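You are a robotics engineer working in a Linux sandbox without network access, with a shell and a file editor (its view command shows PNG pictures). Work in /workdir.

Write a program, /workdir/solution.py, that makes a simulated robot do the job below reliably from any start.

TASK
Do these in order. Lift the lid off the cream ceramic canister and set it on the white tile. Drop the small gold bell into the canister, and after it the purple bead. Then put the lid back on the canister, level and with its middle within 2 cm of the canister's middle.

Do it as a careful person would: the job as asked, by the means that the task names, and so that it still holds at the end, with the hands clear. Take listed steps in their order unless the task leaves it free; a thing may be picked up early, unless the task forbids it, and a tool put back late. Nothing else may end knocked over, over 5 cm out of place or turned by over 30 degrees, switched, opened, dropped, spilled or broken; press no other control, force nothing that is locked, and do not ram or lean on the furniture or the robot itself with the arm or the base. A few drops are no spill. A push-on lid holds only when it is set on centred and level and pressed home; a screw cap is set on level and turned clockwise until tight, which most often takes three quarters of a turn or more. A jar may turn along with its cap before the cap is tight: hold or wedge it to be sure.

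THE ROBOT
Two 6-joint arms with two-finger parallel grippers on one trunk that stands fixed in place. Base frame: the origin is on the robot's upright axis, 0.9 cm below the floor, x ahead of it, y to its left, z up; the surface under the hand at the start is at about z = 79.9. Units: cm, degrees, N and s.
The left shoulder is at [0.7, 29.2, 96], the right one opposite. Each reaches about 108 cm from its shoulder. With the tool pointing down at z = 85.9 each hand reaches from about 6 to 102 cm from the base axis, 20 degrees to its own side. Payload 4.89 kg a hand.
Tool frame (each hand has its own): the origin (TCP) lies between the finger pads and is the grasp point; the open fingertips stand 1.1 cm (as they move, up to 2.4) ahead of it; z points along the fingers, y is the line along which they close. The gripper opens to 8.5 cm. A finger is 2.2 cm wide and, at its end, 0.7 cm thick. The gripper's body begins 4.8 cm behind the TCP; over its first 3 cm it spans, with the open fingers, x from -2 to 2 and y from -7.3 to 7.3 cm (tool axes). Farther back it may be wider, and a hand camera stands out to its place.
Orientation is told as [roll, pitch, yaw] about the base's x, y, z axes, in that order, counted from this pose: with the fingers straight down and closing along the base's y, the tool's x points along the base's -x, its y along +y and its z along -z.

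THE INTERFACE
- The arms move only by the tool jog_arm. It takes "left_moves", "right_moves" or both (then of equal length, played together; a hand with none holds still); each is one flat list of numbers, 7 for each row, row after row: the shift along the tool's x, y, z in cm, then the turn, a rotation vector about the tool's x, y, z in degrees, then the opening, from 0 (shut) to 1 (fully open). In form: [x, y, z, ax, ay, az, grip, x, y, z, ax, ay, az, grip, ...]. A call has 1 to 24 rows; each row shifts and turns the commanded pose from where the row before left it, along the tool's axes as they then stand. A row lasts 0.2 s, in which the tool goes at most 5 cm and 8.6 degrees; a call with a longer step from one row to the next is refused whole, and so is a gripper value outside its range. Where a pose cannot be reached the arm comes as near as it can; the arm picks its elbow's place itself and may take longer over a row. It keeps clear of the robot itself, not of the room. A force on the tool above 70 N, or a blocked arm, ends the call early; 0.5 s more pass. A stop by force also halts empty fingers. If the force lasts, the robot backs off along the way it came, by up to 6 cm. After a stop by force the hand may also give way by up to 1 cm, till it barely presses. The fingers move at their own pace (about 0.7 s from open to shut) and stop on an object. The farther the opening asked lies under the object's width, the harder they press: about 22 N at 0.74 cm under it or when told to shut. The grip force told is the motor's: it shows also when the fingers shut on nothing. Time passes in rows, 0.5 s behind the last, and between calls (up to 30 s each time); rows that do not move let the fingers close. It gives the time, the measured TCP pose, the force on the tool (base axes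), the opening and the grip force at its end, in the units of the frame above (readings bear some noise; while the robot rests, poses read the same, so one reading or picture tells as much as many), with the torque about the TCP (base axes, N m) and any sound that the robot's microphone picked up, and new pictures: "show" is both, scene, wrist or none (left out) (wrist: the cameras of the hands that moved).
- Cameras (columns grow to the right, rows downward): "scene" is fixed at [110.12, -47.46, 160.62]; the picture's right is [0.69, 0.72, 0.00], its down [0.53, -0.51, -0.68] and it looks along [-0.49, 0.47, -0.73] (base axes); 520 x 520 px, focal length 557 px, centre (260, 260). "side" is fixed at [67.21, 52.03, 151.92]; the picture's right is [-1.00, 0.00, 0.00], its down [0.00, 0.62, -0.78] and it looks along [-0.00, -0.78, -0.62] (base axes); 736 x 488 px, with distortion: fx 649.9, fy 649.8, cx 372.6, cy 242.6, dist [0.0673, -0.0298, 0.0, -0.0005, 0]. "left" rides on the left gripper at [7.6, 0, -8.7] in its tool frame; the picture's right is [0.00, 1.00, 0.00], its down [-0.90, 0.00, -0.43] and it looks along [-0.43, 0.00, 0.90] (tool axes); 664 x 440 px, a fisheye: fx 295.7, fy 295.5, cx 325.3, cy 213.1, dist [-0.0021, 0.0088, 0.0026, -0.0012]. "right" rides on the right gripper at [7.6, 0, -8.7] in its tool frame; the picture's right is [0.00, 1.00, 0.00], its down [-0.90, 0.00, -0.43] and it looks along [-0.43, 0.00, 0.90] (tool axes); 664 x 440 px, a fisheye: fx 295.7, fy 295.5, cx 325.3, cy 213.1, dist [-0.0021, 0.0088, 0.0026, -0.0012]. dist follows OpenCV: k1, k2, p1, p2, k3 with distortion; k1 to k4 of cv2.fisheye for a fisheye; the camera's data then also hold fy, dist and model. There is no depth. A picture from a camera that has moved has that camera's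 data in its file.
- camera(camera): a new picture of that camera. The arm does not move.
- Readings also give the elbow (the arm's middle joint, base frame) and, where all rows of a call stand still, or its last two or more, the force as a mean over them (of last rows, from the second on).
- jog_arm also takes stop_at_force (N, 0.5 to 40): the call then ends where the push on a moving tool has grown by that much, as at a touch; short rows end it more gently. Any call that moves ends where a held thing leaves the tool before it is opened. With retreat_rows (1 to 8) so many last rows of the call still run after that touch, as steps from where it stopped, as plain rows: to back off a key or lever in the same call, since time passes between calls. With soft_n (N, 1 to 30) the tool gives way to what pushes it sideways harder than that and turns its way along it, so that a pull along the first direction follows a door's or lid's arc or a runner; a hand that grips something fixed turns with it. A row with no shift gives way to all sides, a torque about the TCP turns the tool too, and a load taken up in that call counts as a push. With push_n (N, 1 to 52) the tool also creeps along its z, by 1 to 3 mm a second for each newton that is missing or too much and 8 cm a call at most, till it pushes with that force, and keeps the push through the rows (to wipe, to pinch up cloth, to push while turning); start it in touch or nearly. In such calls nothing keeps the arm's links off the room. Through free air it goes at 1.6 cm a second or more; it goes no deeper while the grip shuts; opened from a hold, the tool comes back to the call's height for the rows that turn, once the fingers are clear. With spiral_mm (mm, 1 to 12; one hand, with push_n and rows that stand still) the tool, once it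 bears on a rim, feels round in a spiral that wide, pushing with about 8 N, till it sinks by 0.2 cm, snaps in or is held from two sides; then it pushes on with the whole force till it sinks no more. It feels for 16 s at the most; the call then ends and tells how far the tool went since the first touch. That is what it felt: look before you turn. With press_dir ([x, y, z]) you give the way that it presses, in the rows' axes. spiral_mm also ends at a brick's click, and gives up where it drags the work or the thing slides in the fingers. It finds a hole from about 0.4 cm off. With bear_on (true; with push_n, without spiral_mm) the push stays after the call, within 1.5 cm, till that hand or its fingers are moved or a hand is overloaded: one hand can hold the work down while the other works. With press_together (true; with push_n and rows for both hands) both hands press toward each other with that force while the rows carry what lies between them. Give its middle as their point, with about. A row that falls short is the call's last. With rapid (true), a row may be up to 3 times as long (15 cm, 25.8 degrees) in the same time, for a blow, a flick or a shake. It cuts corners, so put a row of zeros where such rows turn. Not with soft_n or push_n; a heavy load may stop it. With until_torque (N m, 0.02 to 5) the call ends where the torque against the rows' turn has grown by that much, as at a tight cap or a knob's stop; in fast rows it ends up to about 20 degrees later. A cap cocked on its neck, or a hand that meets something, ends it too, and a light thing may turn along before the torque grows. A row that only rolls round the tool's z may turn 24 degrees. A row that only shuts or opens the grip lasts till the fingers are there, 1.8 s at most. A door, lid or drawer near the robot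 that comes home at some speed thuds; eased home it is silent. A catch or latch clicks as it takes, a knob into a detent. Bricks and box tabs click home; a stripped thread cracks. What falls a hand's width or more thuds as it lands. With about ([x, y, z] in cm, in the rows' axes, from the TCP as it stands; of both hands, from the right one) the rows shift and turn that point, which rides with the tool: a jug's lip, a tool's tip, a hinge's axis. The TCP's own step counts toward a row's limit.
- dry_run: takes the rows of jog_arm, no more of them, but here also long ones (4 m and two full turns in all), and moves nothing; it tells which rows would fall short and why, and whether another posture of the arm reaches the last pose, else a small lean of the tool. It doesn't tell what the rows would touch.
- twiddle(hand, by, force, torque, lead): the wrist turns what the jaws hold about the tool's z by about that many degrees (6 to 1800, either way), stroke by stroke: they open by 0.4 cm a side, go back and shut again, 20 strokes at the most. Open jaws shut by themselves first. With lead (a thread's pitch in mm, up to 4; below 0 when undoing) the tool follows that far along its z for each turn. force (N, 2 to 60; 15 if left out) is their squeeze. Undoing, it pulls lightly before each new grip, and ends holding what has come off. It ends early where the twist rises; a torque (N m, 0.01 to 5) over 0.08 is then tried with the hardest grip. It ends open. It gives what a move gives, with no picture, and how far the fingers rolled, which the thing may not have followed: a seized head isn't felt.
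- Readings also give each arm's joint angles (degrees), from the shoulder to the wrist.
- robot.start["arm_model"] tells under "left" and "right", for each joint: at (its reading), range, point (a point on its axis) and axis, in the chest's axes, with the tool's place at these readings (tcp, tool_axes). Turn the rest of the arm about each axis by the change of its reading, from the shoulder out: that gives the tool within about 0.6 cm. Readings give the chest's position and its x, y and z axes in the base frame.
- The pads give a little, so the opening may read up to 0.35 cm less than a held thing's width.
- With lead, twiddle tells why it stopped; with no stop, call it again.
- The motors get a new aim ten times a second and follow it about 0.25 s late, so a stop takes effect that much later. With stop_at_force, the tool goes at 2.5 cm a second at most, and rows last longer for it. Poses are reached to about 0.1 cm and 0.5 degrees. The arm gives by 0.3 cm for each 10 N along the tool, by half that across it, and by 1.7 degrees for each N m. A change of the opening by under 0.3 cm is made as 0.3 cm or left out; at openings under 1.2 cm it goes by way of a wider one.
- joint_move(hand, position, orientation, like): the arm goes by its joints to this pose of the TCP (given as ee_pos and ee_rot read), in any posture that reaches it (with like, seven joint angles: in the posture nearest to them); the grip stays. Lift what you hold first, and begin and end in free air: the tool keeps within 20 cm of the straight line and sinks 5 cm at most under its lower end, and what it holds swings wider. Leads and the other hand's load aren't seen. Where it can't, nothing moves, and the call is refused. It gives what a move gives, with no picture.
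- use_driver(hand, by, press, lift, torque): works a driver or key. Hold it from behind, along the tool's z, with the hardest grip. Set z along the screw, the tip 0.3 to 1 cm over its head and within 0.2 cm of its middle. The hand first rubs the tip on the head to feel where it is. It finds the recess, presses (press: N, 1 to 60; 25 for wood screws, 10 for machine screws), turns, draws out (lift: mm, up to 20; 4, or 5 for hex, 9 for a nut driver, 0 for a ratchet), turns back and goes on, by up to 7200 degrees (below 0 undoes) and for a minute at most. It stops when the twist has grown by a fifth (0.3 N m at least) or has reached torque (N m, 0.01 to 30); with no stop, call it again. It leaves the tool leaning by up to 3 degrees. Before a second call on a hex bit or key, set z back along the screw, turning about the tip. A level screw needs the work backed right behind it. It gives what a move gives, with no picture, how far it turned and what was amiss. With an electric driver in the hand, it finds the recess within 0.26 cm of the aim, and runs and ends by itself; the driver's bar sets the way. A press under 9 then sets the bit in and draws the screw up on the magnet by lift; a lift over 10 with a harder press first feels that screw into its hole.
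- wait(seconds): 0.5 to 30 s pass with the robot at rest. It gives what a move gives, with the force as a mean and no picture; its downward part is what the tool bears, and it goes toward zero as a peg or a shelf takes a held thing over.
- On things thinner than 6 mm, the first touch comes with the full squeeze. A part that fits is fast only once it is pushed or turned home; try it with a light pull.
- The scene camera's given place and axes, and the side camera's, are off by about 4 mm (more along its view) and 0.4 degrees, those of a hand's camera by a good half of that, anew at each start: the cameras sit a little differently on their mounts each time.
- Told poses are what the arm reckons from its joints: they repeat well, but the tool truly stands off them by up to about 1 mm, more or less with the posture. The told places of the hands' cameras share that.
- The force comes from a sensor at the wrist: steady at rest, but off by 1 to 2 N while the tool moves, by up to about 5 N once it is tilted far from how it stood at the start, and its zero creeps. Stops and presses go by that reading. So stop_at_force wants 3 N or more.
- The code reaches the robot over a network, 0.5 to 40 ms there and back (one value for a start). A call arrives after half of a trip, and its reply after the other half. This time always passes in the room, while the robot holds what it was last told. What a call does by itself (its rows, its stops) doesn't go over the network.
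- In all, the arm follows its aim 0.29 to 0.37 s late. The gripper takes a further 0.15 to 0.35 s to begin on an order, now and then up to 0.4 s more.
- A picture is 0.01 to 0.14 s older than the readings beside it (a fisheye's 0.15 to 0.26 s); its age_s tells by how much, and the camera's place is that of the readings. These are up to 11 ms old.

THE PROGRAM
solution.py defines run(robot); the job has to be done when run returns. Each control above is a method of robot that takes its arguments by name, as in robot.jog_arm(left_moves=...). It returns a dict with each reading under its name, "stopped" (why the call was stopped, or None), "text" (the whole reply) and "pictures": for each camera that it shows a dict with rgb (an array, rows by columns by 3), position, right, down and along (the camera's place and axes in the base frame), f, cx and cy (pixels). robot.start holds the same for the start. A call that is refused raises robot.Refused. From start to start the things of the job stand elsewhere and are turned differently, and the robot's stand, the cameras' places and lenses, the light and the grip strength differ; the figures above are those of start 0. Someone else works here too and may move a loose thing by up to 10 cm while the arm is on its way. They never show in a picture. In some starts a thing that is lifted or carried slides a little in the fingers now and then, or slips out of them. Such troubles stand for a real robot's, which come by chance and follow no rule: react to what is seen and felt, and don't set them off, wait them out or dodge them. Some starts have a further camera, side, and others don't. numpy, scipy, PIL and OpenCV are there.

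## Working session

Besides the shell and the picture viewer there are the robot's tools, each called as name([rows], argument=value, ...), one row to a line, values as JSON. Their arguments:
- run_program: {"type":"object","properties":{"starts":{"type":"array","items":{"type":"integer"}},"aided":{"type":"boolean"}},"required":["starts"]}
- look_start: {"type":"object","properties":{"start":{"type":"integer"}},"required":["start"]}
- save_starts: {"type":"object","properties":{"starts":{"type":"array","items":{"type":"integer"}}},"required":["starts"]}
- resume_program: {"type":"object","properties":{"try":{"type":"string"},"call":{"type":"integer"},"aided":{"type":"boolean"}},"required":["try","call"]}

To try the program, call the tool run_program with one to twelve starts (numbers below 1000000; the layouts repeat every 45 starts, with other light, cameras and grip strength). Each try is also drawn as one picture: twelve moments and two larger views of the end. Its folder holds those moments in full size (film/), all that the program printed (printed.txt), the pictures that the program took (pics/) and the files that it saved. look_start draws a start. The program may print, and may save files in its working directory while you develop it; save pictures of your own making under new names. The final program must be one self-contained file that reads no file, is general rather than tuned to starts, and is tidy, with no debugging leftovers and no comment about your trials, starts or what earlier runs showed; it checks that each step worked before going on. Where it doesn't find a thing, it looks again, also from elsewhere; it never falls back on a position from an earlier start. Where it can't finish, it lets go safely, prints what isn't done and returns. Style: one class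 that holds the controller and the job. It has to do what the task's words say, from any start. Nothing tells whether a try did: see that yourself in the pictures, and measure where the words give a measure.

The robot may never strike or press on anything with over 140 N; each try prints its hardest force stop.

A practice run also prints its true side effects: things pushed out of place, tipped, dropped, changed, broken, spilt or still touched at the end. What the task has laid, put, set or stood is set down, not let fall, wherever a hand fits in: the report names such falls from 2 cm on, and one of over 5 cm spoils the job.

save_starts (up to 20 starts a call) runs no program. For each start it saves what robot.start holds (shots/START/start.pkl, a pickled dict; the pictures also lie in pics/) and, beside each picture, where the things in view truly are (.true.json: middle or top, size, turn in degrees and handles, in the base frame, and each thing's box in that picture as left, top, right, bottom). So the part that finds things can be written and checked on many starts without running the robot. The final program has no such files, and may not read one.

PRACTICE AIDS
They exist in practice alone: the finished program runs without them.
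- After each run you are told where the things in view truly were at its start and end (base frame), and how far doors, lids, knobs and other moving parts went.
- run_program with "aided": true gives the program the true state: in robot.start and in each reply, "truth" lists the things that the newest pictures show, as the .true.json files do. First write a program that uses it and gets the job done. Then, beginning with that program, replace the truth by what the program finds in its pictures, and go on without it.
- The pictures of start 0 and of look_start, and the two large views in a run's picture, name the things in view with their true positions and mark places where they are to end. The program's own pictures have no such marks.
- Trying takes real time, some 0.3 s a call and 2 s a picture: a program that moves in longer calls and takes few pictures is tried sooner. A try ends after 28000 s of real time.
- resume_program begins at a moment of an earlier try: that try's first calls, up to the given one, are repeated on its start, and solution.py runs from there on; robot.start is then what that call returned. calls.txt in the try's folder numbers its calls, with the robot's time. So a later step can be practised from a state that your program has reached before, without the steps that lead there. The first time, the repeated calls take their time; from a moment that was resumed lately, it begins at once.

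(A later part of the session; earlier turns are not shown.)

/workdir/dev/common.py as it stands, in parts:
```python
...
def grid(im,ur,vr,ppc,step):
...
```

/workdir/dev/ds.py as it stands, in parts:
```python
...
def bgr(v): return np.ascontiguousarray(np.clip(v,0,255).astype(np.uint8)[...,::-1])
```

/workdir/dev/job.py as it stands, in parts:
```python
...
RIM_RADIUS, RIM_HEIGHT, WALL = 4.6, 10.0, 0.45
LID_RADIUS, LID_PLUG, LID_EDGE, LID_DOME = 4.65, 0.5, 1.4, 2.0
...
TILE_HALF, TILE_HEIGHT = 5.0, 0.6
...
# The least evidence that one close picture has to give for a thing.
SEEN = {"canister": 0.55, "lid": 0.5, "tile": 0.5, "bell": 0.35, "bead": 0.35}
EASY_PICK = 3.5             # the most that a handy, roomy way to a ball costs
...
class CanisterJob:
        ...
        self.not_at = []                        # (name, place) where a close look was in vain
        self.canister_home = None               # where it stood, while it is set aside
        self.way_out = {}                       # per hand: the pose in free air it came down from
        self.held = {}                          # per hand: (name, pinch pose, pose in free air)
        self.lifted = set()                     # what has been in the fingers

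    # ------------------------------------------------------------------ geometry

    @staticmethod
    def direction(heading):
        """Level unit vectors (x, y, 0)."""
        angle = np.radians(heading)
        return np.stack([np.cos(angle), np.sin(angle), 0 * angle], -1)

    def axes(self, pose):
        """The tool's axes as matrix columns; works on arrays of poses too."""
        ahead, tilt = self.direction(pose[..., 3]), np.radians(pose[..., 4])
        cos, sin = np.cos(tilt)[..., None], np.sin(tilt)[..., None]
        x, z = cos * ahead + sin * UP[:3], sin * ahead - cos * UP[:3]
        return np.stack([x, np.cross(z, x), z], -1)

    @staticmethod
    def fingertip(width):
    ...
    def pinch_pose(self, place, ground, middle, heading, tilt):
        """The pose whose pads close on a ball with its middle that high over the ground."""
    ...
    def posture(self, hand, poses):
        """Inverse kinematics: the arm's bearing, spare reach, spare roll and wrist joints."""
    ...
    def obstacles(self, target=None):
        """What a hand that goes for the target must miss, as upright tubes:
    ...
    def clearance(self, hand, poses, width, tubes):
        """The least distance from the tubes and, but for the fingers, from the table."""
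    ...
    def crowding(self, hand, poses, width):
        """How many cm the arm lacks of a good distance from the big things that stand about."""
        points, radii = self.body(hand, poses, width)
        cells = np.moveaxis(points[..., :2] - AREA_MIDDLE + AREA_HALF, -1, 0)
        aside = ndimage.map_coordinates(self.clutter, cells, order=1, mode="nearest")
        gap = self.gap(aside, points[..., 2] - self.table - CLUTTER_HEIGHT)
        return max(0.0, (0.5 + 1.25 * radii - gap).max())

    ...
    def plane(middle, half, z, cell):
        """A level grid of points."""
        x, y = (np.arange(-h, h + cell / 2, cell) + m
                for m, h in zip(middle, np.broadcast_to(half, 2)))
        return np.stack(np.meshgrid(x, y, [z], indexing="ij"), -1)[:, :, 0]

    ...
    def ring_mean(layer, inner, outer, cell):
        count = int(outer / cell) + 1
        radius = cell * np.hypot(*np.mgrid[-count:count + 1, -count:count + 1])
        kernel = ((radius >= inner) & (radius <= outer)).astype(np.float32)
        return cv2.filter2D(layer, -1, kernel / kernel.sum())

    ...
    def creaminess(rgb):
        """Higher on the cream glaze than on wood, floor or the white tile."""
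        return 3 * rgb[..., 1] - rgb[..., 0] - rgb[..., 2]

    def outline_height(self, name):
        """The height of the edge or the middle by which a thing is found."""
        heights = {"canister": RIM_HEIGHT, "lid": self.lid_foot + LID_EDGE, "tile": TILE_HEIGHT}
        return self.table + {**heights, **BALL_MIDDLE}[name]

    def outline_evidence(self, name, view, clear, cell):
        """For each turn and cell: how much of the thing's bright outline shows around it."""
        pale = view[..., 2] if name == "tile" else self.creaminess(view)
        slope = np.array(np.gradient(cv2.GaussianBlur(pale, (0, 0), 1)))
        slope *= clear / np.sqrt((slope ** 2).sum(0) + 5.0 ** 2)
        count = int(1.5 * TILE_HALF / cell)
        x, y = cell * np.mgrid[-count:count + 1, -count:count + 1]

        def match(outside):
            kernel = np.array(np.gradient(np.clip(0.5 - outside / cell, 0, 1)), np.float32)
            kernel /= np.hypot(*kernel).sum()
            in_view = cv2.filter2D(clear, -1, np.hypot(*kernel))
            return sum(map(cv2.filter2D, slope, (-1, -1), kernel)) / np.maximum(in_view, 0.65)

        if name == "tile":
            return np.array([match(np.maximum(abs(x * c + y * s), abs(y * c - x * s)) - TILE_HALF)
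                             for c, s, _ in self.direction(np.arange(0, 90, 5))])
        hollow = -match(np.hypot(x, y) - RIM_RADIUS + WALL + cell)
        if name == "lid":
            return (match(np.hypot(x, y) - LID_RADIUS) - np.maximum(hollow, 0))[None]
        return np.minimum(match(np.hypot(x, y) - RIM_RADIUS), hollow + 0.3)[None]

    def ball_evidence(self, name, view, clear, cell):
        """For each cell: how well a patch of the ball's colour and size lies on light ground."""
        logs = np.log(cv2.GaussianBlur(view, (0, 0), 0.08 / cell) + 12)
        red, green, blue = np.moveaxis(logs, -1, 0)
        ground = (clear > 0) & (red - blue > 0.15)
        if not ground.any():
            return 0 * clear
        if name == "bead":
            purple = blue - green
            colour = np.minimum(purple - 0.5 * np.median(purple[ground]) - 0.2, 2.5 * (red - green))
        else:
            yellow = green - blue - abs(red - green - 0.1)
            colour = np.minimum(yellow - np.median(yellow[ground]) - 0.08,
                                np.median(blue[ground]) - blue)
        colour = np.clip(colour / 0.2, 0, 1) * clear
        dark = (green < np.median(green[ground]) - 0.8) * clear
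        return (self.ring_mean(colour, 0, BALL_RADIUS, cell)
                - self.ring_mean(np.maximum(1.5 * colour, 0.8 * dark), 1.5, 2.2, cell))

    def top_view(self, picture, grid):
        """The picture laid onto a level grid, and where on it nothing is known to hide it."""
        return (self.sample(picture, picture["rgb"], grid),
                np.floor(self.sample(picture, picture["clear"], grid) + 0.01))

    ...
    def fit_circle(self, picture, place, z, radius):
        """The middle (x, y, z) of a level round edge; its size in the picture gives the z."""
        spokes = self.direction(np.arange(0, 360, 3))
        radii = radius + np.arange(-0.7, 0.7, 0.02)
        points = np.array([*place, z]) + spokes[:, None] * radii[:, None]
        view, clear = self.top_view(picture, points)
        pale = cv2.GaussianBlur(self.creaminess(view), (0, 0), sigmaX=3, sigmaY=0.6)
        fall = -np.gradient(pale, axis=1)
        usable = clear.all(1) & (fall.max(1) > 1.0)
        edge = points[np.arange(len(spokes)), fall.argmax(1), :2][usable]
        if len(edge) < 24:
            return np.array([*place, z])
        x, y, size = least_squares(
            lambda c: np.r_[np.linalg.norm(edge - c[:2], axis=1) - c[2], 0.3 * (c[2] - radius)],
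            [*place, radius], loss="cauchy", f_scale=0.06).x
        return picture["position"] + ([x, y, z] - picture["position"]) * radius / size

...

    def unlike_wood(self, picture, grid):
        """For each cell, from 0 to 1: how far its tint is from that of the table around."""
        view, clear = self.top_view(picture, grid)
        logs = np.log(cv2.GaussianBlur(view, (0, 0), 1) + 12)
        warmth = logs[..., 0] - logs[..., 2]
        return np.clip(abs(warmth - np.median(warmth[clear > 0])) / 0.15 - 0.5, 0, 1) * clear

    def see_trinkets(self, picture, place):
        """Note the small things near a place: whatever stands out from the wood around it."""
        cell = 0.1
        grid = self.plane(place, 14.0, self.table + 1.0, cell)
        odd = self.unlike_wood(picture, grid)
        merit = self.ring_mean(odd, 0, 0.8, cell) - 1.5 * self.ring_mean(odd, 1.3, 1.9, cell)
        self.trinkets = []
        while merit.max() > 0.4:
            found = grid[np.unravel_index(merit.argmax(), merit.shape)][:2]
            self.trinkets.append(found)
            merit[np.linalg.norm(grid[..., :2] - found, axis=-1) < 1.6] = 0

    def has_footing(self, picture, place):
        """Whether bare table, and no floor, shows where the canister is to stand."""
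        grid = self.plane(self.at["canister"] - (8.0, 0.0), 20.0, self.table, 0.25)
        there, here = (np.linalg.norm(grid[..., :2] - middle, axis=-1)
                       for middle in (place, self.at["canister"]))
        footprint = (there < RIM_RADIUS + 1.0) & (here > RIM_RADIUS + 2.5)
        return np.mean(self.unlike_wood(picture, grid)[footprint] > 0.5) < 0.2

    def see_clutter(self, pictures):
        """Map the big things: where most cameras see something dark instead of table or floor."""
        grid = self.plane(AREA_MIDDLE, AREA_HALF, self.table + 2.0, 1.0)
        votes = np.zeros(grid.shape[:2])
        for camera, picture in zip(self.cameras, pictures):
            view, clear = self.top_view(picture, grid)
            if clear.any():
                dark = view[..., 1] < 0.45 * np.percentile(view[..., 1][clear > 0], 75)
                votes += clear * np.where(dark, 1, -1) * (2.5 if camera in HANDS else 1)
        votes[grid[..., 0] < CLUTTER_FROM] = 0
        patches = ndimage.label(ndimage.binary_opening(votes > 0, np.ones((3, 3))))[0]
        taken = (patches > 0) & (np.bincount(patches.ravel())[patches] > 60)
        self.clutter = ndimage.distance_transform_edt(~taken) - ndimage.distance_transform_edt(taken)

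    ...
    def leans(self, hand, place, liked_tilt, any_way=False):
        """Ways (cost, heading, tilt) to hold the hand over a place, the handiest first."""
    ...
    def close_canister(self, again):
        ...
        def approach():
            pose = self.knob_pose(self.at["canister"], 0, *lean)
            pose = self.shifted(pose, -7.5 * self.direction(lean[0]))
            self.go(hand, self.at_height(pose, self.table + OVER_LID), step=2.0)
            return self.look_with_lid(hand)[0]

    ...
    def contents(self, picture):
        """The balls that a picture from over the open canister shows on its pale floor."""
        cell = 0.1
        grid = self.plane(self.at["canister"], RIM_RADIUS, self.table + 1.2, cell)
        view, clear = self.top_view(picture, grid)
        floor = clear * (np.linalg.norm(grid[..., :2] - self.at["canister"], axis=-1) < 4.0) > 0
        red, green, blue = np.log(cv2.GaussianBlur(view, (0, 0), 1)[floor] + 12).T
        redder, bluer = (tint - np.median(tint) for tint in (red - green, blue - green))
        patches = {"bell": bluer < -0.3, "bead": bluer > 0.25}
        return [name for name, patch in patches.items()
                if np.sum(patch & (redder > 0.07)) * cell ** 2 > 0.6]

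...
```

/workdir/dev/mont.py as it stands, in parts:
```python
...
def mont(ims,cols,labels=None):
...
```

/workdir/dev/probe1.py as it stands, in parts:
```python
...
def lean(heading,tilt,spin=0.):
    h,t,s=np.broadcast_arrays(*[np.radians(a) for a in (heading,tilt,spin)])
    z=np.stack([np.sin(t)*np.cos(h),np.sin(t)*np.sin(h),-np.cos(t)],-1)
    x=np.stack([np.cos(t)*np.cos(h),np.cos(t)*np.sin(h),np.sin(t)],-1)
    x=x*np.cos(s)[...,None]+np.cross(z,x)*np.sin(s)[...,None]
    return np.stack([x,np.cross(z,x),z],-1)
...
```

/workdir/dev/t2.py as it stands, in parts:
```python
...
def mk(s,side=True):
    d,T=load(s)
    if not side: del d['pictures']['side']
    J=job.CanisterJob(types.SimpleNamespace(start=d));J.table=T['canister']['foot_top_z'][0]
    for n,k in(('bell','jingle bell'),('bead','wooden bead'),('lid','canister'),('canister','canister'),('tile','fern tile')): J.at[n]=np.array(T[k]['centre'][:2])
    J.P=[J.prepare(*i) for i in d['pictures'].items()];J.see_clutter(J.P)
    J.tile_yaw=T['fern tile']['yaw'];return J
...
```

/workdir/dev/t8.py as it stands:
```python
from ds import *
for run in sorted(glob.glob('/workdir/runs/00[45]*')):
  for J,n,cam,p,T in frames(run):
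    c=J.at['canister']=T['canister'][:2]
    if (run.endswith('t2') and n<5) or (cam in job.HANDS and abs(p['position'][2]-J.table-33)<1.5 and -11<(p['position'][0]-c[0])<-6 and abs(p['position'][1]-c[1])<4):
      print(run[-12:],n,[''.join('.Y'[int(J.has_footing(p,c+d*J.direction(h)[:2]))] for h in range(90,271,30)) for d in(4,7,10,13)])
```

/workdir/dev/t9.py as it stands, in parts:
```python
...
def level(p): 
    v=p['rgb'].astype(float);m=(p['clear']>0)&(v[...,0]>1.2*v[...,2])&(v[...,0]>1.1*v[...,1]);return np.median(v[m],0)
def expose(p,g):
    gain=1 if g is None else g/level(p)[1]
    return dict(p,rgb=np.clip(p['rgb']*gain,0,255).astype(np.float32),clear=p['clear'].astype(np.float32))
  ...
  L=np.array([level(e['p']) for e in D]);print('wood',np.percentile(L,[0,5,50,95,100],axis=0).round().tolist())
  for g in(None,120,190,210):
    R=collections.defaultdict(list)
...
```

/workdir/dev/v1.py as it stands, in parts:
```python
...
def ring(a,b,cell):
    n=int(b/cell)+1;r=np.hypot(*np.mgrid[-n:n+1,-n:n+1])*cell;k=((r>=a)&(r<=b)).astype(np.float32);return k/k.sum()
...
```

View /workdir/dev/m1.png

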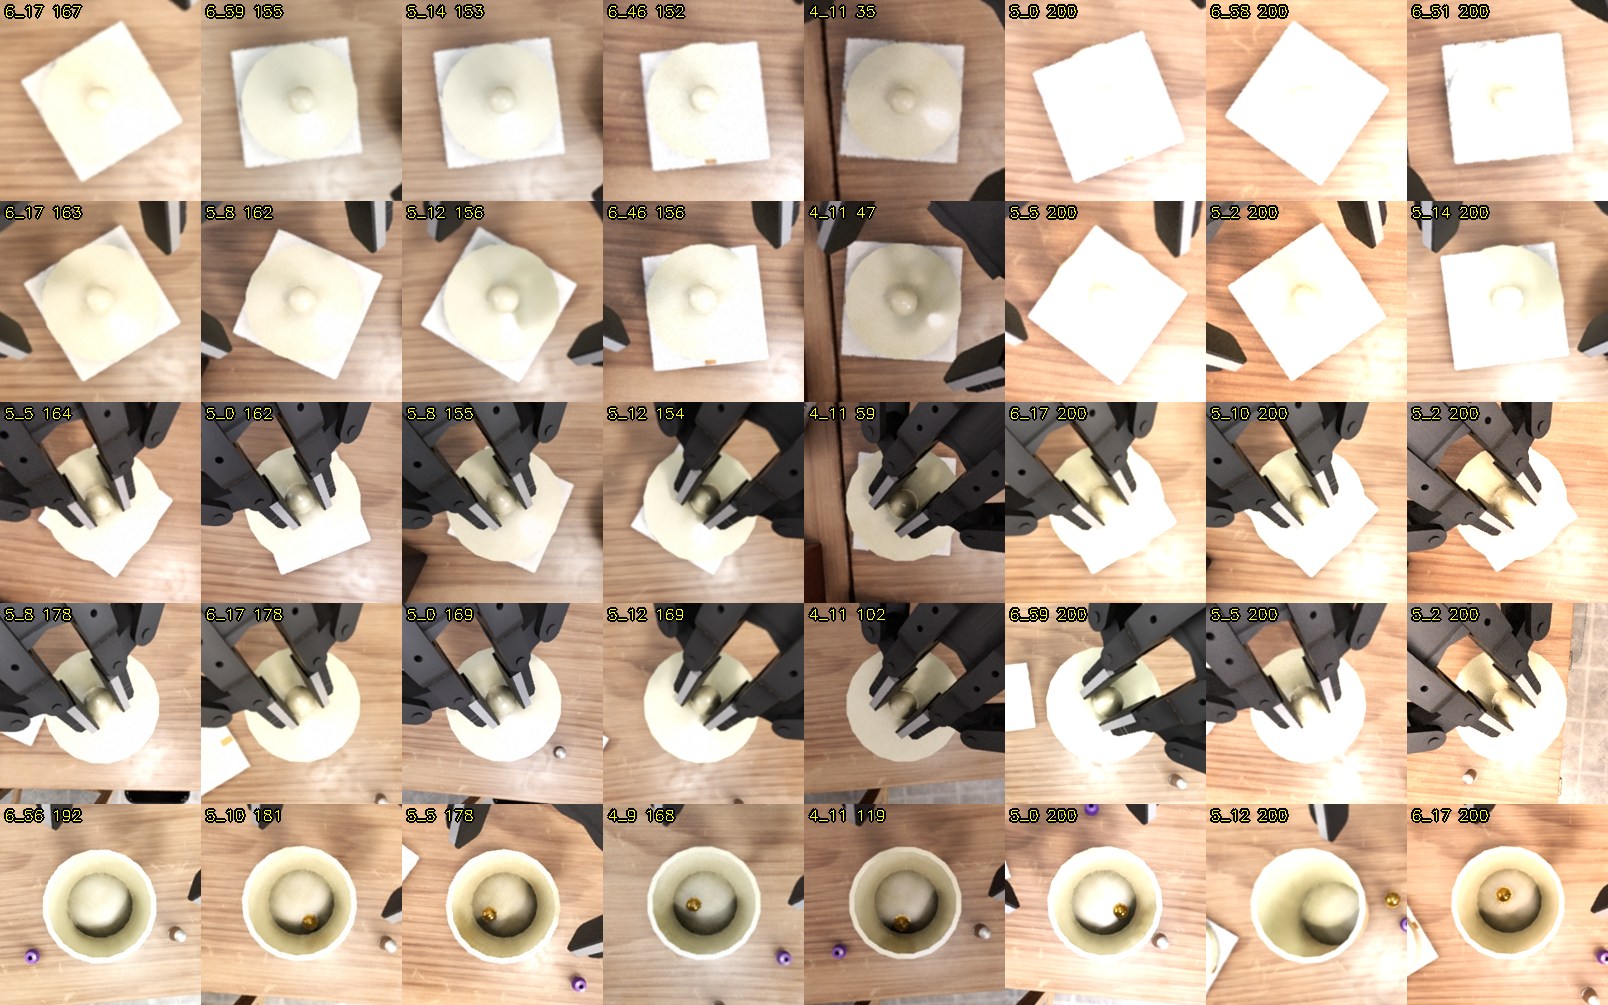

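```bash
cd /workdir/dev && python3 - <<'E'
s=open('job.py').read()
old=s[s.index("    @staticmethod\n    def creaminess"):s.index("    def outline_height(self")]
new='''    @staticmethod
    def shades(rgb):
        """Paleness, which tells glaze from wood, and creaminess, which tells lid from tile."""
        red, green, blue = np.moveaxis(rgb, -1, 0)
        return green + blue - 0.5 * red, 3 * green - red - blue

'''
s=s.replace(old,new)
old=s[s.index("    def outline_evidence(self"):s.index("    def ball_evidence(self")]
new='''    def outline_evidence(self, name, view, clear, cell):
        """For each turn and cell: how much of the thing's bright outline shows around it.
        Where the picture is burnt out to white, the lid's outline gets the benefit of the doubt."""
        def slope(shade):
            steps = np.array(np.gradient(cv2.GaussianBlur(shade, (0, 0), 1)))
            return steps * clear / np.sqrt((steps ** 2).sum(0) + 5.0 ** 2)

        def match(slopes, outside, doubt=0.0):
            kernel = np.array(np.gradient(np.clip(0.5 - outside / cell, 0, 1)), np.float32)
            kernel /= np.hypot(*kernel).sum()
            in_view, unsure = (cv2.filter2D(part, -1, np.hypot(*kernel)) for part in (clear, burnt))
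            seen = sum(map(cv2.filter2D, slopes, (-1, -1), kernel))
            return (seen + doubt * unsure) / np.maximum(in_view, 0.65)

        pale, cream = map(slope, self.shades(view))
        burnt = (view.min(-1) > 240) * (clear - np.maximum(np.hypot(*pale), np.hypot(*cream)))
        count = int(1.5 * TILE_HALF / cell)
        x, y = cell * np.mgrid[-count:count + 1, -count:count + 1]
        if name == "tile":
            squares = [np.maximum(abs(x * c + y * s), abs(y * c - x * s))
                       for c, s, _ in self.direction(np.arange(0, 90, 5))]
            return np.array([match(pale, square - TILE_HALF) for square in squares])
        radius = np.hypot(x, y)
        hollow = -match(pale, radius - RIM_RADIUS + WALL + cell)
        if name == "canister":
            return np.minimum(match(pale, radius - RIM_RADIUS), hollow + 0.3)[None]
        edge = np.maximum(*(match(slopes, radius - LID_RADIUS, 0.7) for slopes in (pale, cream)))
        return (edge - np.maximum(hollow - 0.3, 0))[None]

'''
s=s.replace(old,new)
s=s.replace('''        pale = cv2.GaussianBlur(self.creaminess(view), (0, 0), sigmaX=3, sigmaY=0.6)
        fall = -np.gradient(pale, axis=1)
''','''        shades = self.shades(cv2.GaussianBlur(view, (0, 0), sigmaX=3, sigmaY=0.6))
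        fall = -np.gradient(shades, axis=2).min(0)
''')
open('job.py','w').write(s)
s=open('t9.py').read().replace("(None,120,190,210)","(None,110,190,210)").replace("g/level(p)[1]","min(g/level(p)[1],g/125)")
open('t9.py','w').write(s)
E
python3 t9.py lid tile canister
```

```text
wood [[49.0, 30.0, 25.0], [141.0, 111.0, 87.0], [176.0, 143.0, 114.0], [213.0, 176.0, 142.0], [231.0, 195.0, 160.0]]
level None
  can_ball     25 ev min 0.67 10% 0.74 med 0.79 | err max 0.27 90% 0.22 | dz -0.32..-0.04
  can_deep     12 ev min 0.60 10% 0.73 med 0.76 | err max 0.15 90% 0.13 | dz -0.32..-0.10
  can_lid      22 ev min 0.57 10% 0.62 med 0.73 | err max 0.29 90% 0.23 | dz -0.28..0.15
  can_open     26 ev min 0.90 10% 0.94 med 0.95 | err max 3.33 90% 0.22 | dz -0.36..-0.02
  held_air     22 ev min 0.66 10% 0.72 med 0.79 | err max 0.23 90% 0.20 | dz -0.18..0.02
  held_can     22 ev min 0.74 10% 0.77 med 0.85 | err max 0.19 90% 0.18 | dz -0.18..0.03
  held_tile    26 ev min 0.64 10% 0.71 med 0.78 | err max 0.24 90% 0.21 | dz -0.21..0.11
  lid_can      26 ev min 0.95 10% 0.96 med 0.97 | err max 0.34 90% 0.32 | dz -0.25..0.22
  lid_tile_hi  26 ev min 0.79 10% 0.84 med 0.86 | err max 0.38 90% 0.29 | dz -0.00..1.10
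  lid_tile_lo  22 ev min 0.80 10% 0.82 med 0.85 | err max 0.23 90% 0.21 | dz -0.08..0.27
  tile         26 ev min 0.92 10% 0.94 med 0.96 | err max 0.45 90% 0.45 | dz 0.00..0.00
level 110
  can_ball     25 ev min 0.65 10% 0.73 med 0.78 | err max 0.27 90% 0.22 | dz -0.32..-0.04
  can_deep     12 ev min 0.59 10% 0.72 med 0.75 | err max 0.15 90% 0.13 | dz -0.32..-0.10
  can_lid      22 ev min 0.57 10% 0.61 med 0.71 | err max 0.29 90% 0.23 | dz -0.28..0.15
  can_open     26 ev min 0.87 10% 0.92 med 0.94 | err max 3.33 90% 0.22 | dz -0.36..-0.02
  held_air     22 ev min 0.65 10% 0.71 med 0.78 | err max 0.23 90% 0.20 | dz -0.18..0.02
  held_can     22 ev min 0.73 10% 0.76 med 0.84 | err max 0.19 90% 0.18 | dz -0.18..0.03
  held_tile    26 ev min 0.63 10% 0.69 med 0.75 | err max 0.24 90% 0.21 | dz -0.21..0.10
  lid_can      26 ev min 0.89 10% 0.95 med 0.96 | err max 0.34 90% 0.32 | dz -0.25..0.22
  lid_tile_hi  26 ev min 0.62 10% 0.73 med 0.81 | err max 0.40 90% 0.31 | dz 0.05..1.07
  lid_tile_lo  22 ev min 0.71 10% 0.75 med 0.81 | err max 0.24 90% 0.21 | dz -0.08..0.28
  tile         26 ev min 0.91 10% 0.93 med 0.96 | err max 0.45 90% 0.45 | dz 0.00..0.00
level 190
  can_ball     25 ev min 0.46 10% 0.60 med 0.70 | err max 0.30 90% 0.22 | dz -0.30..0.05
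  can_deep     12 ev min 0.52 10% 0.55 med 0.69 | err max 0.18 90% 0.15 | dz -0.30..-0.05
  can_lid      22 ev min 0.52 10% 0.59 med 0.66 | err max 0.27 90% 0.20 | dz -0.17..0.40
  can_open     26 ev min 0.78 10% 0.84 med 0.91 | err max 3.34 90% 0.22 | dz -0.30..0.11
  held_air     22 ev min 0.64 10% 0.71 med 0.78 | err max 0.26 90% 0.23 | dz -0.15..0.06
  held_can     22 ev min 0.74 10% 0.75 med 0.84 | err max 0.20 90% 0.19 | dz -0.15..0.06
  held_tile    26 ev min 0.58 10% 0.69 med 0.78 | err max 0.26 90% 0.23 | dz -0.17..0.14
  lid_can      26 ev min 0.93 10% 0.93 med 0.95 | err max 0.37 90% 0.33 | dz -0.16..0.32
  lid_tile_hi  26 ev min 0.79 10% 0.82 med 0.83 | err max 0.70 90% 0.53 | dz 0.58..1.85
  lid_tile_lo  22 ev min 0.78 10% 0.81 med 0.83 | err max 0.53 90% 0.45 | dz 0.18..0.93
  tile         26 ev min 0.72 10% 0.87 med 0.95 | err max 0.45 90% 0.45 | dz 0.00..0.00
level 210
  can_ball     25 ev min 0.41 10% 0.52 med 0.60 | err max 0.31 90% 0.23 | dz -0.28..0.05
  can_deep     12 ev min 0.46 10% 0.48 med 0.59 | err max 0.19 90% 0.16 | dz -0.29..-0.03
  can_lid      22 ev min 0.42 10% 0.51 med 0.57 | err max 0.26 90% 0.19 | dz -0.08..0.48
  can_open     26 ev min 0.67 10% 0.75 med 0.83 | err max 3.34 90% 0.21 | dz -0.27..0.14
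  held_air     22 ev min 0.63 10% 0.69 med 0.76 | err max 0.27 90% 0.23 | dz -0.12..0.07
  held_can     22 ev min 0.70 10% 0.73 med 0.81 | err max 0.21 90% 0.21 | dz -0.13..0.91
  held_tile    26 ev min 0.54 10% 0.67 med 0.77 | err max 0.34 90% 0.26 | dz -0.16..0.29
  lid_can      26 ev min 0.90 10% 0.91 med 0.92 | err max 0.37 90% 0.34 | dz -0.10..0.41
  lid_tile_hi  26 ev min 0.80 10% 0.81 med 0.83 | err max 0.66 90% 0.54 | dz 0.62..1.89
  lid_tile_lo  22 ev min 0.79 10% 0.80 med 0.84 | err max 0.51 90% 0.49 | dz 0.20..0.99
  tile         26 ev min 0.59 10% 0.79 med 0.93 | err max 11.86 90% 0.45 | dz 0.00..0.00
```

```bash
cd /workdir/dev && python3 - <<'E'
s=open('job.py').read()
s=s.replace("np.maximum(hollow - 0.3, 0)","np.maximum(hollow, 0)").replace('"canister": 0.55, "lid"','"canister": 0.45, "lid"').replace("-7.5 * self.direction(lean[0])","-9.5 * self.direction(lean[0])")
open('job.py','w').write(s)
E
python3 t9.py lid | grep "level\|lid_"
cat > t11.py <<'E'
from t9 import *
ims=[];lab=[];done=set()
for e in D:
    T=e['T'];k=e['k']
    if k[:2]!='be' or k[-2:]!='hi' or 'thimble' not in T or np.linalg.norm(T['thimble'][:2]-T[k[:4]][:2])>8: continue
    J.table=e['table'];p=expose(e['p'],None);c=T[k[:4]][:2];J.see_trinkets(p,c)
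    v,cl=J.top_view(p,J.plane(c,9,J.table+1,.08));im=bgr(v)
    for t in J.trinkets: q=(t-c+9)/.08;cv2.circle(im,(int(q[1]),int(q[0])),18,(0,255,0),1)
    ims.append(im);lab.append(e['run'])
cv2.imwrite('m1.png',mont(ims,7,lab))
E
python3 t11.py
```

```text
level None
  lid_can      26 ev min 0.95 10% 0.96 med 0.97 | err max 0.34 90% 0.32 | dz -0.25..0.22
  lid_tile_hi  26 ev min 0.79 10% 0.84 med 0.86 | err max 0.38 90% 0.29 | dz -0.00..1.10
  lid_tile_lo  22 ev min 0.77 10% 0.82 med 0.85 | err max 0.23 90% 0.21 | dz -0.08..0.27
level 110
  lid_can      26 ev min 0.89 10% 0.95 med 0.96 | err max 0.34 90% 0.32 | dz -0.25..0.22
  lid_tile_hi  26 ev min 0.62 10% 0.73 med 0.81 | err max 0.40 90% 0.31 | dz 0.05..1.07
  lid_tile_lo  22 ev min 0.71 10% 0.75 med 0.81 | err max 0.24 90% 0.21 | dz -0.08..0.28
level 190
  lid_can      26 ev min 0.93 10% 0.93 med 0.95 | err max 0.37 90% 0.33 | dz -0.16..0.32
  lid_tile_hi  26 ev min 0.79 10% 0.82 med 0.83 | err max 0.70 90% 0.53 | dz 0.58..1.85
  lid_tile_lo  22 ev min 0.78 10% 0.81 med 0.83 | err max 0.53 90% 0.47 | dz 0.18..0.93
level 210
  lid_can      26 ev min 0.90 10% 0.91 med 0.92 | err max 0.37 90% 0.34 | dz -0.10..0.41
  lid_tile_hi  26 ev min 0.80 10% 0.81 med 0.83 | err max 0.66 90% 0.54 | dz 0.62..1.89
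  lid_tile_lo  22 ev min 0.79 10% 0.80 med 0.84 | err max 0.51 90% 0.49 | dz 0.20..0.99
```

View /workdir/dev/m1.png

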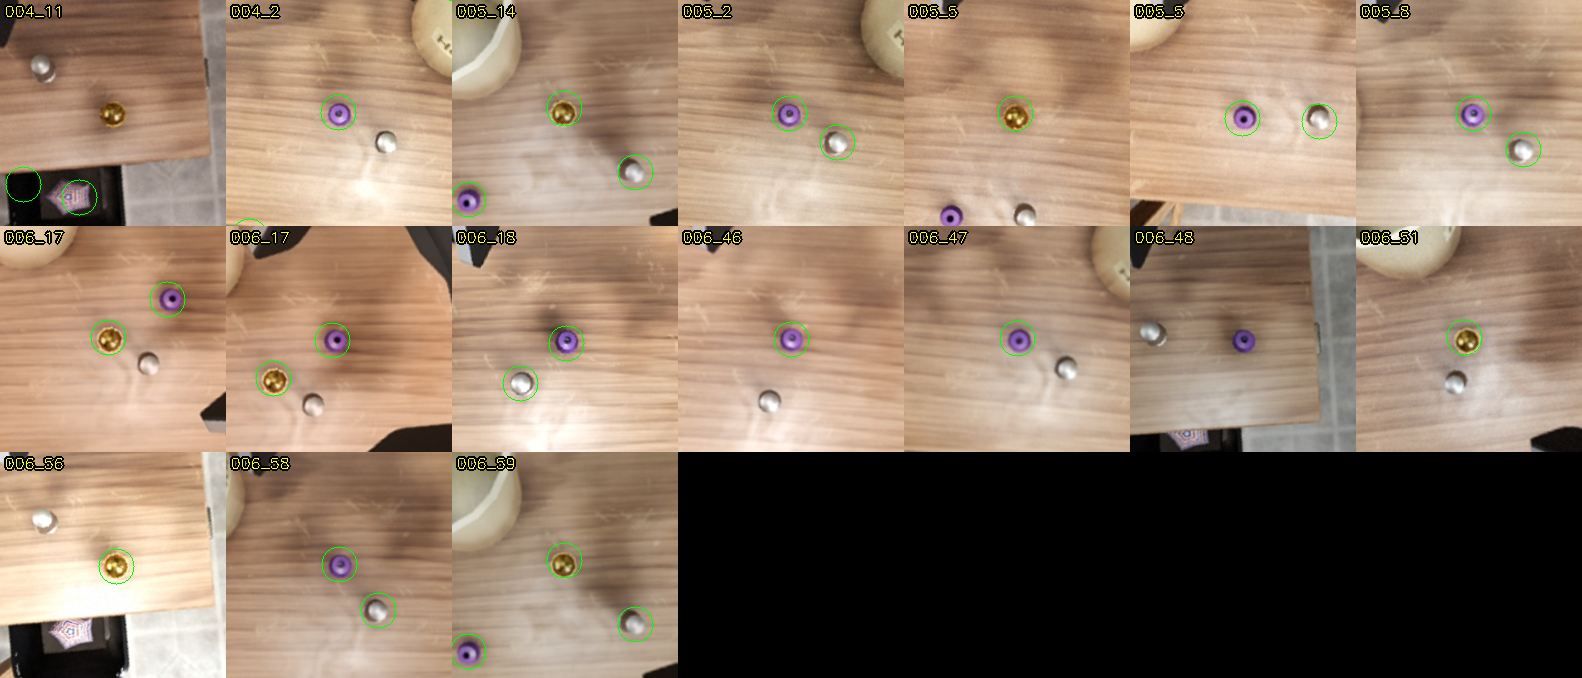

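```bash
cd /workdir/dev && cat > t12.py <<'E'
from t9 import *
import itertools
S=[]
for e in D:
  for g in(None,200):
    T=e['T'];k=e['k']
    if k[:2]!='be' or k[-2:]!='hi': continue
    J.table=e['table'];p=expose(e['p'],g);c=T[k[:4]][:2];grid=J.plane(c,12,J.table+1,.1);v,cl=J.top_view(p,grid)
    d=np.log(cv2.GaussianBlur(v,(0,0),.7)+12)-np.log(cv2.medianBlur(v.astype(np.uint8),35)+12.)
    dist=lambda n:np.linalg.norm(grid[...,:2]-T[n][:2],axis=-1) if n in T else 99+0*cl
    wood=cv2.erode(((cv2.medianBlur(v.astype(np.uint8),35)@[1,-1.06,0])>0).astype(np.uint8),np.ones((15,15)))>0
    th=dist('thimble')<.6 if 'thimble' in T and np.linalg.norm(T['thimble'][:2]-c)<9 else None
    S.append((d,cl,th,(dist(k[:4])<6)&(dist('thimble')>1.8)&(dist('bell')>1.8)&(dist('bead')>1.8)&(dist('canister')>5)&wood))
for wl,thr,rw in itertools.product((.3,.6,1),(.08,.12,.18),(1,1.5)):
    a=[];b=[]
    for d,cl,th,neg in S:
        odd=(np.clip(np.hypot(d[...,0]-d[...,2],wl*d[...,1])/thr-.5,0,1)*cl).astype(np.float32)
        m=J.ring_mean(odd,0,.9,.1)-rw*J.ring_mean(odd,1.3,1.9,.1)
        if th is not None: a.append(m[th].max())
        if neg.any(): b.append(m[neg].max())
    print(wl,thr,rw,np.sort(a)[:4].round(2),np.sort(b)[-4:].round(2))
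E
python3 t12.py
cat > t13.py <<'E'
from t2 import *
J=mk(6);J.at['lid']=J.at['tile'];J.lid_foot=.6
for h,pl in (('left',(105.4,8.6)),('left',(106,0)),('left',(108,15))):
  J.at['bead']=np.array(pl,float);print(pl)
  for tilt in range(20,75,10):
    o=[]
    for _,hd,t in J.leans(h,J.at['bead'],0,True):
        if t: continue
        p=J.pinch_pose(J.at['bead'],J.table,.8,hd,tilt);q=J.posture(h,p)
        if q['roll']>3:o.append((float(q['reach']),hd,J.clearance(h,p,3.9,J.obstacles('bead')),J.crowding(h,p,3.9)))
    print('  ',tilt,np.array(max(o)))
E
python3 t13.py
```

```text
0.3 0.08 1 [0.43 0.48 0.56 0.6 ] [0.62 0.64 0.66 0.68]
0.3 0.08 1.5 [0.37 0.43 0.52 0.52] [0.55 0.58 0.6  0.61]
0.3 0.12 1 [0.32 0.38 0.41 0.42] [0.52 0.55 0.6  0.64]
0.3 0.12 1.5 [0.3  0.36 0.39 0.4 ] [0.45 0.45 0.46 0.48]
0.3 0.18 1 [0.16 0.19 0.23 0.25] [0.41 0.55 0.57 0.58]
0.3 0.18 1.5 [0.16 0.18 0.23 0.25] [0.39 0.44 0.44 0.5 ]
0.6 0.08 1 [0.52 0.59 0.63 0.65] [0.66 0.68 0.69 0.7 ]
0.6 0.08 1.5 [0.45 0.48 0.53 0.55] [0.55 0.62 0.63 0.65]
0.6 0.12 1 [0.45 0.53 0.53 0.59] [0.61 0.63 0.63 0.64]
0.6 0.12 1.5 [0.42 0.51 0.51 0.56] [0.51 0.52 0.53 0.55]
0.6 0.18 1 [0.36 0.37 0.4  0.4 ] [0.56 0.56 0.56 0.57]
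0.6 0.18 1.5 [0.35 0.37 0.39 0.4 ] [0.5  0.5  0.51 0.52]
1 0.08 1 [0.48 0.51 0.56 0.61] [0.66 0.66 0.67 0.69]
1 0.08 1.5 [0.23 0.27 0.43 0.46] [0.55 0.58 0.59 0.6 ]
1 0.12 1 [0.52 0.57 0.6  0.64] [0.64 0.66 0.66 0.67]
1 0.12 1.5 [0.47 0.48 0.52 0.55] [0.55 0.59 0.6  0.61]
1 0.18 1 [0.47 0.49 0.5  0.51] [0.63 0.63 0.63 0.65]
1 0.18 1.5 [0.46 0.48 0.49 0.5 ] [0.52 0.52 0.53 0.55]
(105.4, 8.6)
   20 [ -4.3 -23.6   5.6   0. ]
   30 [ -0.8 -23.6   2.9   0. ]
   40 [  2.  -23.6  -0.9   0. ]
   50 [  3.8 -23.6  -3.5   0. ]
   60 [  4.2 -28.6  -5.9   0. ]
   70 [  3.4 -28.6  -5.5   0. ]
(106, 0)
   20 [ -7.9 -27.8   5.6   0. ]
   30 [ -4.4 -27.8   2.8   0. ]
   40 [ -1.6 -27.8  -1.1   0. ]
   50 [  0.2 -27.8  -5.5   0. ]
   60 [  0.6 -32.8  -6.3   0. ]
   70 [ -0.6 -37.8  -6.2   0. ]
(108, 15)
   20 [ -5.  -19.8   5.7   0. ]
   30 [ -1.4 -19.8   3.2   0. ]
   40 [  1.4 -19.8  -1.1   0. ]
   50 [  3.1 -19.8  -4.6   0. ]
   60 [  3.6 -24.8  -4.5   0. ]
   70 [  2.4 -29.8  -5.    0. ]
```

```bash
cd /workdir/dev && python3 - <<'E'
s=open('job.py').read()
old=s[s.index("    def unlike_wood(self"):s.index("    def see_clutter(self")]
new='''    def see_trinkets(self, picture, place):
        """Note the small things near a place: whatever stands out from the wood around it."""
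        cell = 0.1
        grid = self.plane(place, 14.0, self.table + 1.0, cell)
        view, clear = self.top_view(picture, grid)
        around = cv2.medianBlur(view.astype(np.uint8), 35).astype(np.float32)
        red, green, blue = self.logs(cv2.GaussianBlur(view, (0, 0), 0.7)) - self.logs(around)
        odd = np.clip(np.hypot(red - blue, green) / 0.16 - 0.5, 0, 1) * clear
        merit = self.ring_mean(odd, 0, 0.9, cell) - 1.5 * self.ring_mean(odd, 1.3, 1.9, cell)
        self.trinkets = []
        while merit.max() > 0.36:
            found = grid[np.unravel_index(merit.argmax(), merit.shape)][:2]
            self.trinkets.append(found)
            merit[np.linalg.norm(grid[..., :2] - found, axis=-1) < 1.6] = 0

    def has_footing(self, picture, place):
        """Whether wood, and no grey floor, shows where the canister is to stand."""
        grid = self.plane(self.at["canister"] - (8.0, 0.0), 20.0, self.table, 0.25)
        view, clear = self.top_view(picture, grid)
        red, _, blue = self.logs(view)
        grey = red - blue < np.percentile((red - blue)[clear > 0], 70) - 0.2
        there, here = (np.linalg.norm(grid[..., :2] - middle, axis=-1)
                       for middle in (place, self.at["canister"]))
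        return np.mean((grey * clear)[(there < RIM_RADIUS + 1) & (here > RIM_RADIUS + 2.5)]) < 0.2

'''
s=s.replace(old,new)
s=s.replace('''    @staticmethod
    def shades(rgb):''','''    @staticmethod
    def logs(rgb):
        """Red, green and blue on a scale on which a tint doesn't depend on the light."""
        return np.moveaxis(np.log(rgb + 12), -1, 0)

    @staticmethod
    def shades(rgb):''')
s=s.replace('''        logs = np.log(cv2.GaussianBlur(view, (0, 0), 0.08 / cell) + 12)
        red, green, blue = np.moveaxis(logs, -1, 0)
''','''        red, green, blue = self.logs(cv2.GaussianBlur(view, (0, 0), 0.08 / cell))
''')
s=s.replace("red, green, blue = np.log(cv2.GaussianBlur(view, (0, 0), 1)[floor] + 12).T","red, green, blue = self.logs(cv2.GaussianBlur(view, (0, 0), 1)[floor])")
open('job.py','w').write(s)
s=open('t11.py').read()
s=s.replace(" or 'thimble' not in T or np.linalg.norm(T['thimble'][:2]-T[k[:4]][:2])>8","")
s=s.replace("    v,cl=J.top_view","""    tr=[T[n][:2] for n in('thimble','bell','bead') if n in T and np.linalg.norm(T[n][:2]-T['canister'][:2])>5]
    fp=[t for t in J.trinkets if np.linalg.norm(t-c)<6.5 and min(np.linalg.norm(t-q) for q in tr)>1]
    fn=[q for q in tr if np.linalg.norm(q-c)<9 and min([np.linalg.norm(t-q) for t in J.trinkets]+[9])>.7]
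    if not fp and not fn: continue
    v,cl=J.top_view""")
open('t11.py','w').write(s)
E
python3 t11.py; python3 t8.py
```

```text
/004_start16 81 ['...YYYY', '..YYYY.', '..YYYY.', '.YYYYY.']
s/004_start2 4 ['..YYYYY', '..YYYYY', '..YYYYY', '...YYYY']
/005_start14 75 ['YYYYYY.', 'YYYYY..', 'YYYYY..', 'YYYYY..']
s/005_start2 4 ['..YYYYY', '..YYYYY', '..YYYYY', '...YYYY']
```

View /workdir/dev/m1.png

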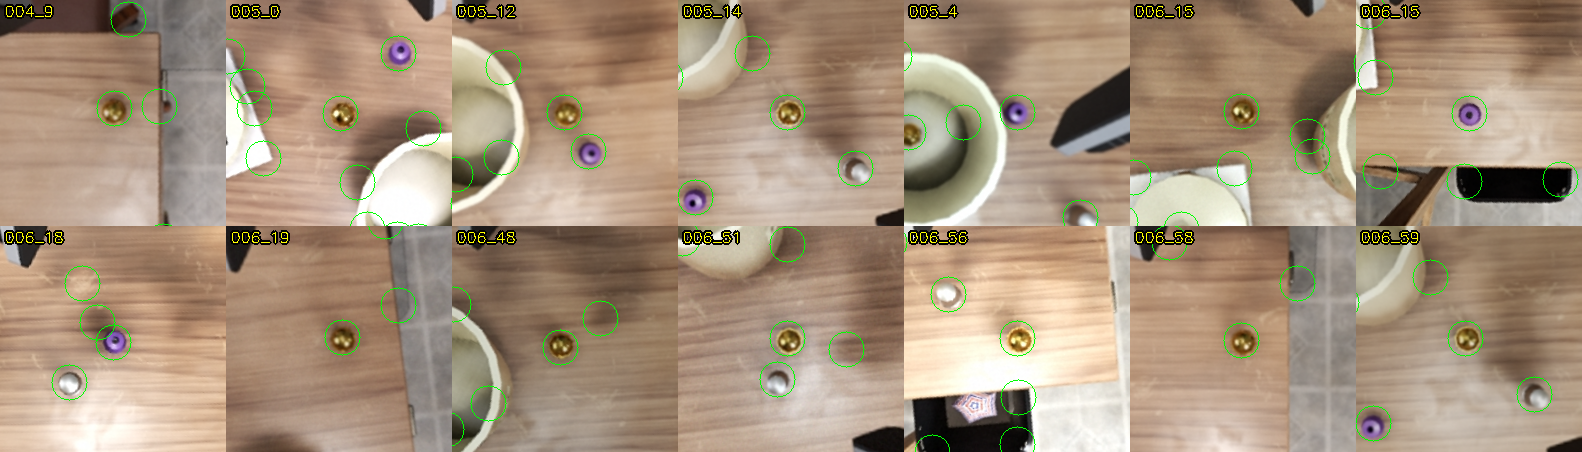

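```bash
cd /workdir/dev && cat > t12.py <<'E'
from t9 import *
import itertools
S=[]
for e in D:
  for g in(None,200):
    T=e['T'];k=e['k']
    if k[:2]!='be' or k[-2:]!='hi': continue
    J.table=e['table'];p=expose(e['p'],g);c=T[k[:4]][:2];grid=J.plane(c,12,J.table+1,.1);v,cl=J.top_view(p,grid)
    d=np.log(cv2.GaussianBlur(v,(0,0),.7)+12)-np.log(cv2.medianBlur(v.astype(np.uint8),35)+12.)
    odd=(np.clip(np.hypot(d[...,0]-d[...,2],d[...,1])/.16-.5,0,1)*cl).astype(np.float32)
    m=J.ring_mean(odd,0,.9,.1)-1.5*J.ring_mean(odd,1.3,1.9,.1)
    dist=lambda n:np.linalg.norm(grid[...,:2]-T[n][:2],axis=-1) if n in T else 99+0*cl
    th=dist('thimble')<.6 if 'thimble' in T and np.linalg.norm(T['thimble'][:2]-c)<9 else None
    S.append((v,m,cl,th,(dist(k[:4])<7)&(dist('thimble')>1.8)&(dist('bell')>1.8)&(dist('bead')>1.8)&(dist('canister')>5)))
x,y=.1*np.mgrid[-12:13,-12:13];r=np.hypot(x,y)+1e-9
for eps,r0,r1 in itertools.product((.03,.06,.1),(.65,.75),(1.0,1.1)):
    a=[];b=[];ring=(r>r0)&(r<r1);K=ring*((x+1j*y)/r)**2/ring.sum()
    for v,m0,cl,th,neg in S:
        gx,gy=np.gradient(J.logs(cv2.GaussianBlur(v,(0,0),.8)),axis=(1,2));z=((gx+1j*gy)**2).sum(0);z=z*cl/(abs(z)+eps**2)
        m=cv2.filter2D(z.real.astype(np.float32),-1,K.real)+cv2.filter2D(z.imag.astype(np.float32),-1,K.imag);M=np.array([m,(m+m0)/2])
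        if th is not None: a.append(M[:,th].max(1))
        if neg.any(): b.append(M[:,neg].max(1))
    print(eps,r0,r1,*[(np.sort(np.array(a)[:,i])[:3].round(2),np.sort(np.array(b)[:,i])[-3:].round(2)) for i in(0,1)])
E
python3 t12.py | sed 's/array//g;s/, dtype=float32//g'
```

```text
0.03 0.65 1.0 (([0.43, 0.43, 0.44]), ([0.47, 0.48, 0.48])) (([0.46, 0.47, 0.48]), ([0.41, 0.41, 0.42]))
0.03 0.65 1.1 (([0.37, 0.42, 0.42]), ([0.4 , 0.49, 0.49])) (([0.43, 0.46, 0.5 ]), ([0.41, 0.41, 0.41]))
0.03 0.75 1.0 (([0.49, 0.49, 0.49]), ([0.49, 0.53, 0.53])) (([0.47, 0.5 , 0.51]), ([0.43, 0.43, 0.44]))
0.03 0.75 1.1 (([0.42, 0.45, 0.45]), ([0.4 , 0.54, 0.54])) (([0.45, 0.48, 0.52]), ([0.42, 0.43, 0.44]))
0.06 0.65 1.0 (([0.41, 0.41, 0.42]), ([0.39, 0.43, 0.43])) (([0.45, 0.46, 0.48]), ([0.39, 0.4 , 0.4 ]))
0.06 0.65 1.1 (([0.34, 0.35, 0.36]), ([0.34, 0.46, 0.46])) (([0.42, 0.45, 0.48]), ([0.38, 0.38, 0.38]))
0.06 0.75 1.0 (([0.39, 0.4 , 0.41]), ([0.35, 0.49, 0.49])) (([0.47, 0.49, 0.5 ]), ([0.39, 0.4 , 0.4 ]))
0.06 0.75 1.1 (([0.39, 0.4 , 0.4 ]), ([0.35, 0.51, 0.51])) (([0.43, 0.46, 0.5 ]), ([0.38, 0.38, 0.39]))
0.1 0.65 1.0 (([0.34, 0.36, 0.37]), ([0.38, 0.41, 0.41])) (([0.44, 0.45, 0.46]), ([0.39, 0.39, 0.4 ]))
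0.1 0.65 1.1 (([0.29, 0.3 , 0.31]), ([0.33, 0.42, 0.42])) (([0.4 , 0.42, 0.45]), ([0.37, 0.38, 0.38]))
0.1 0.75 1.0 (([0.34, 0.35, 0.37]), ([0.35, 0.45, 0.45])) (([0.46, 0.47, 0.49]), ([0.4, 0.4, 0.4]))
0.1 0.75 1.1 (([0.34, 0.35, 0.35]), ([0.33, 0.47, 0.47])) (([0.41, 0.44, 0.47]), ([0.37, 0.38, 0.38]))
```

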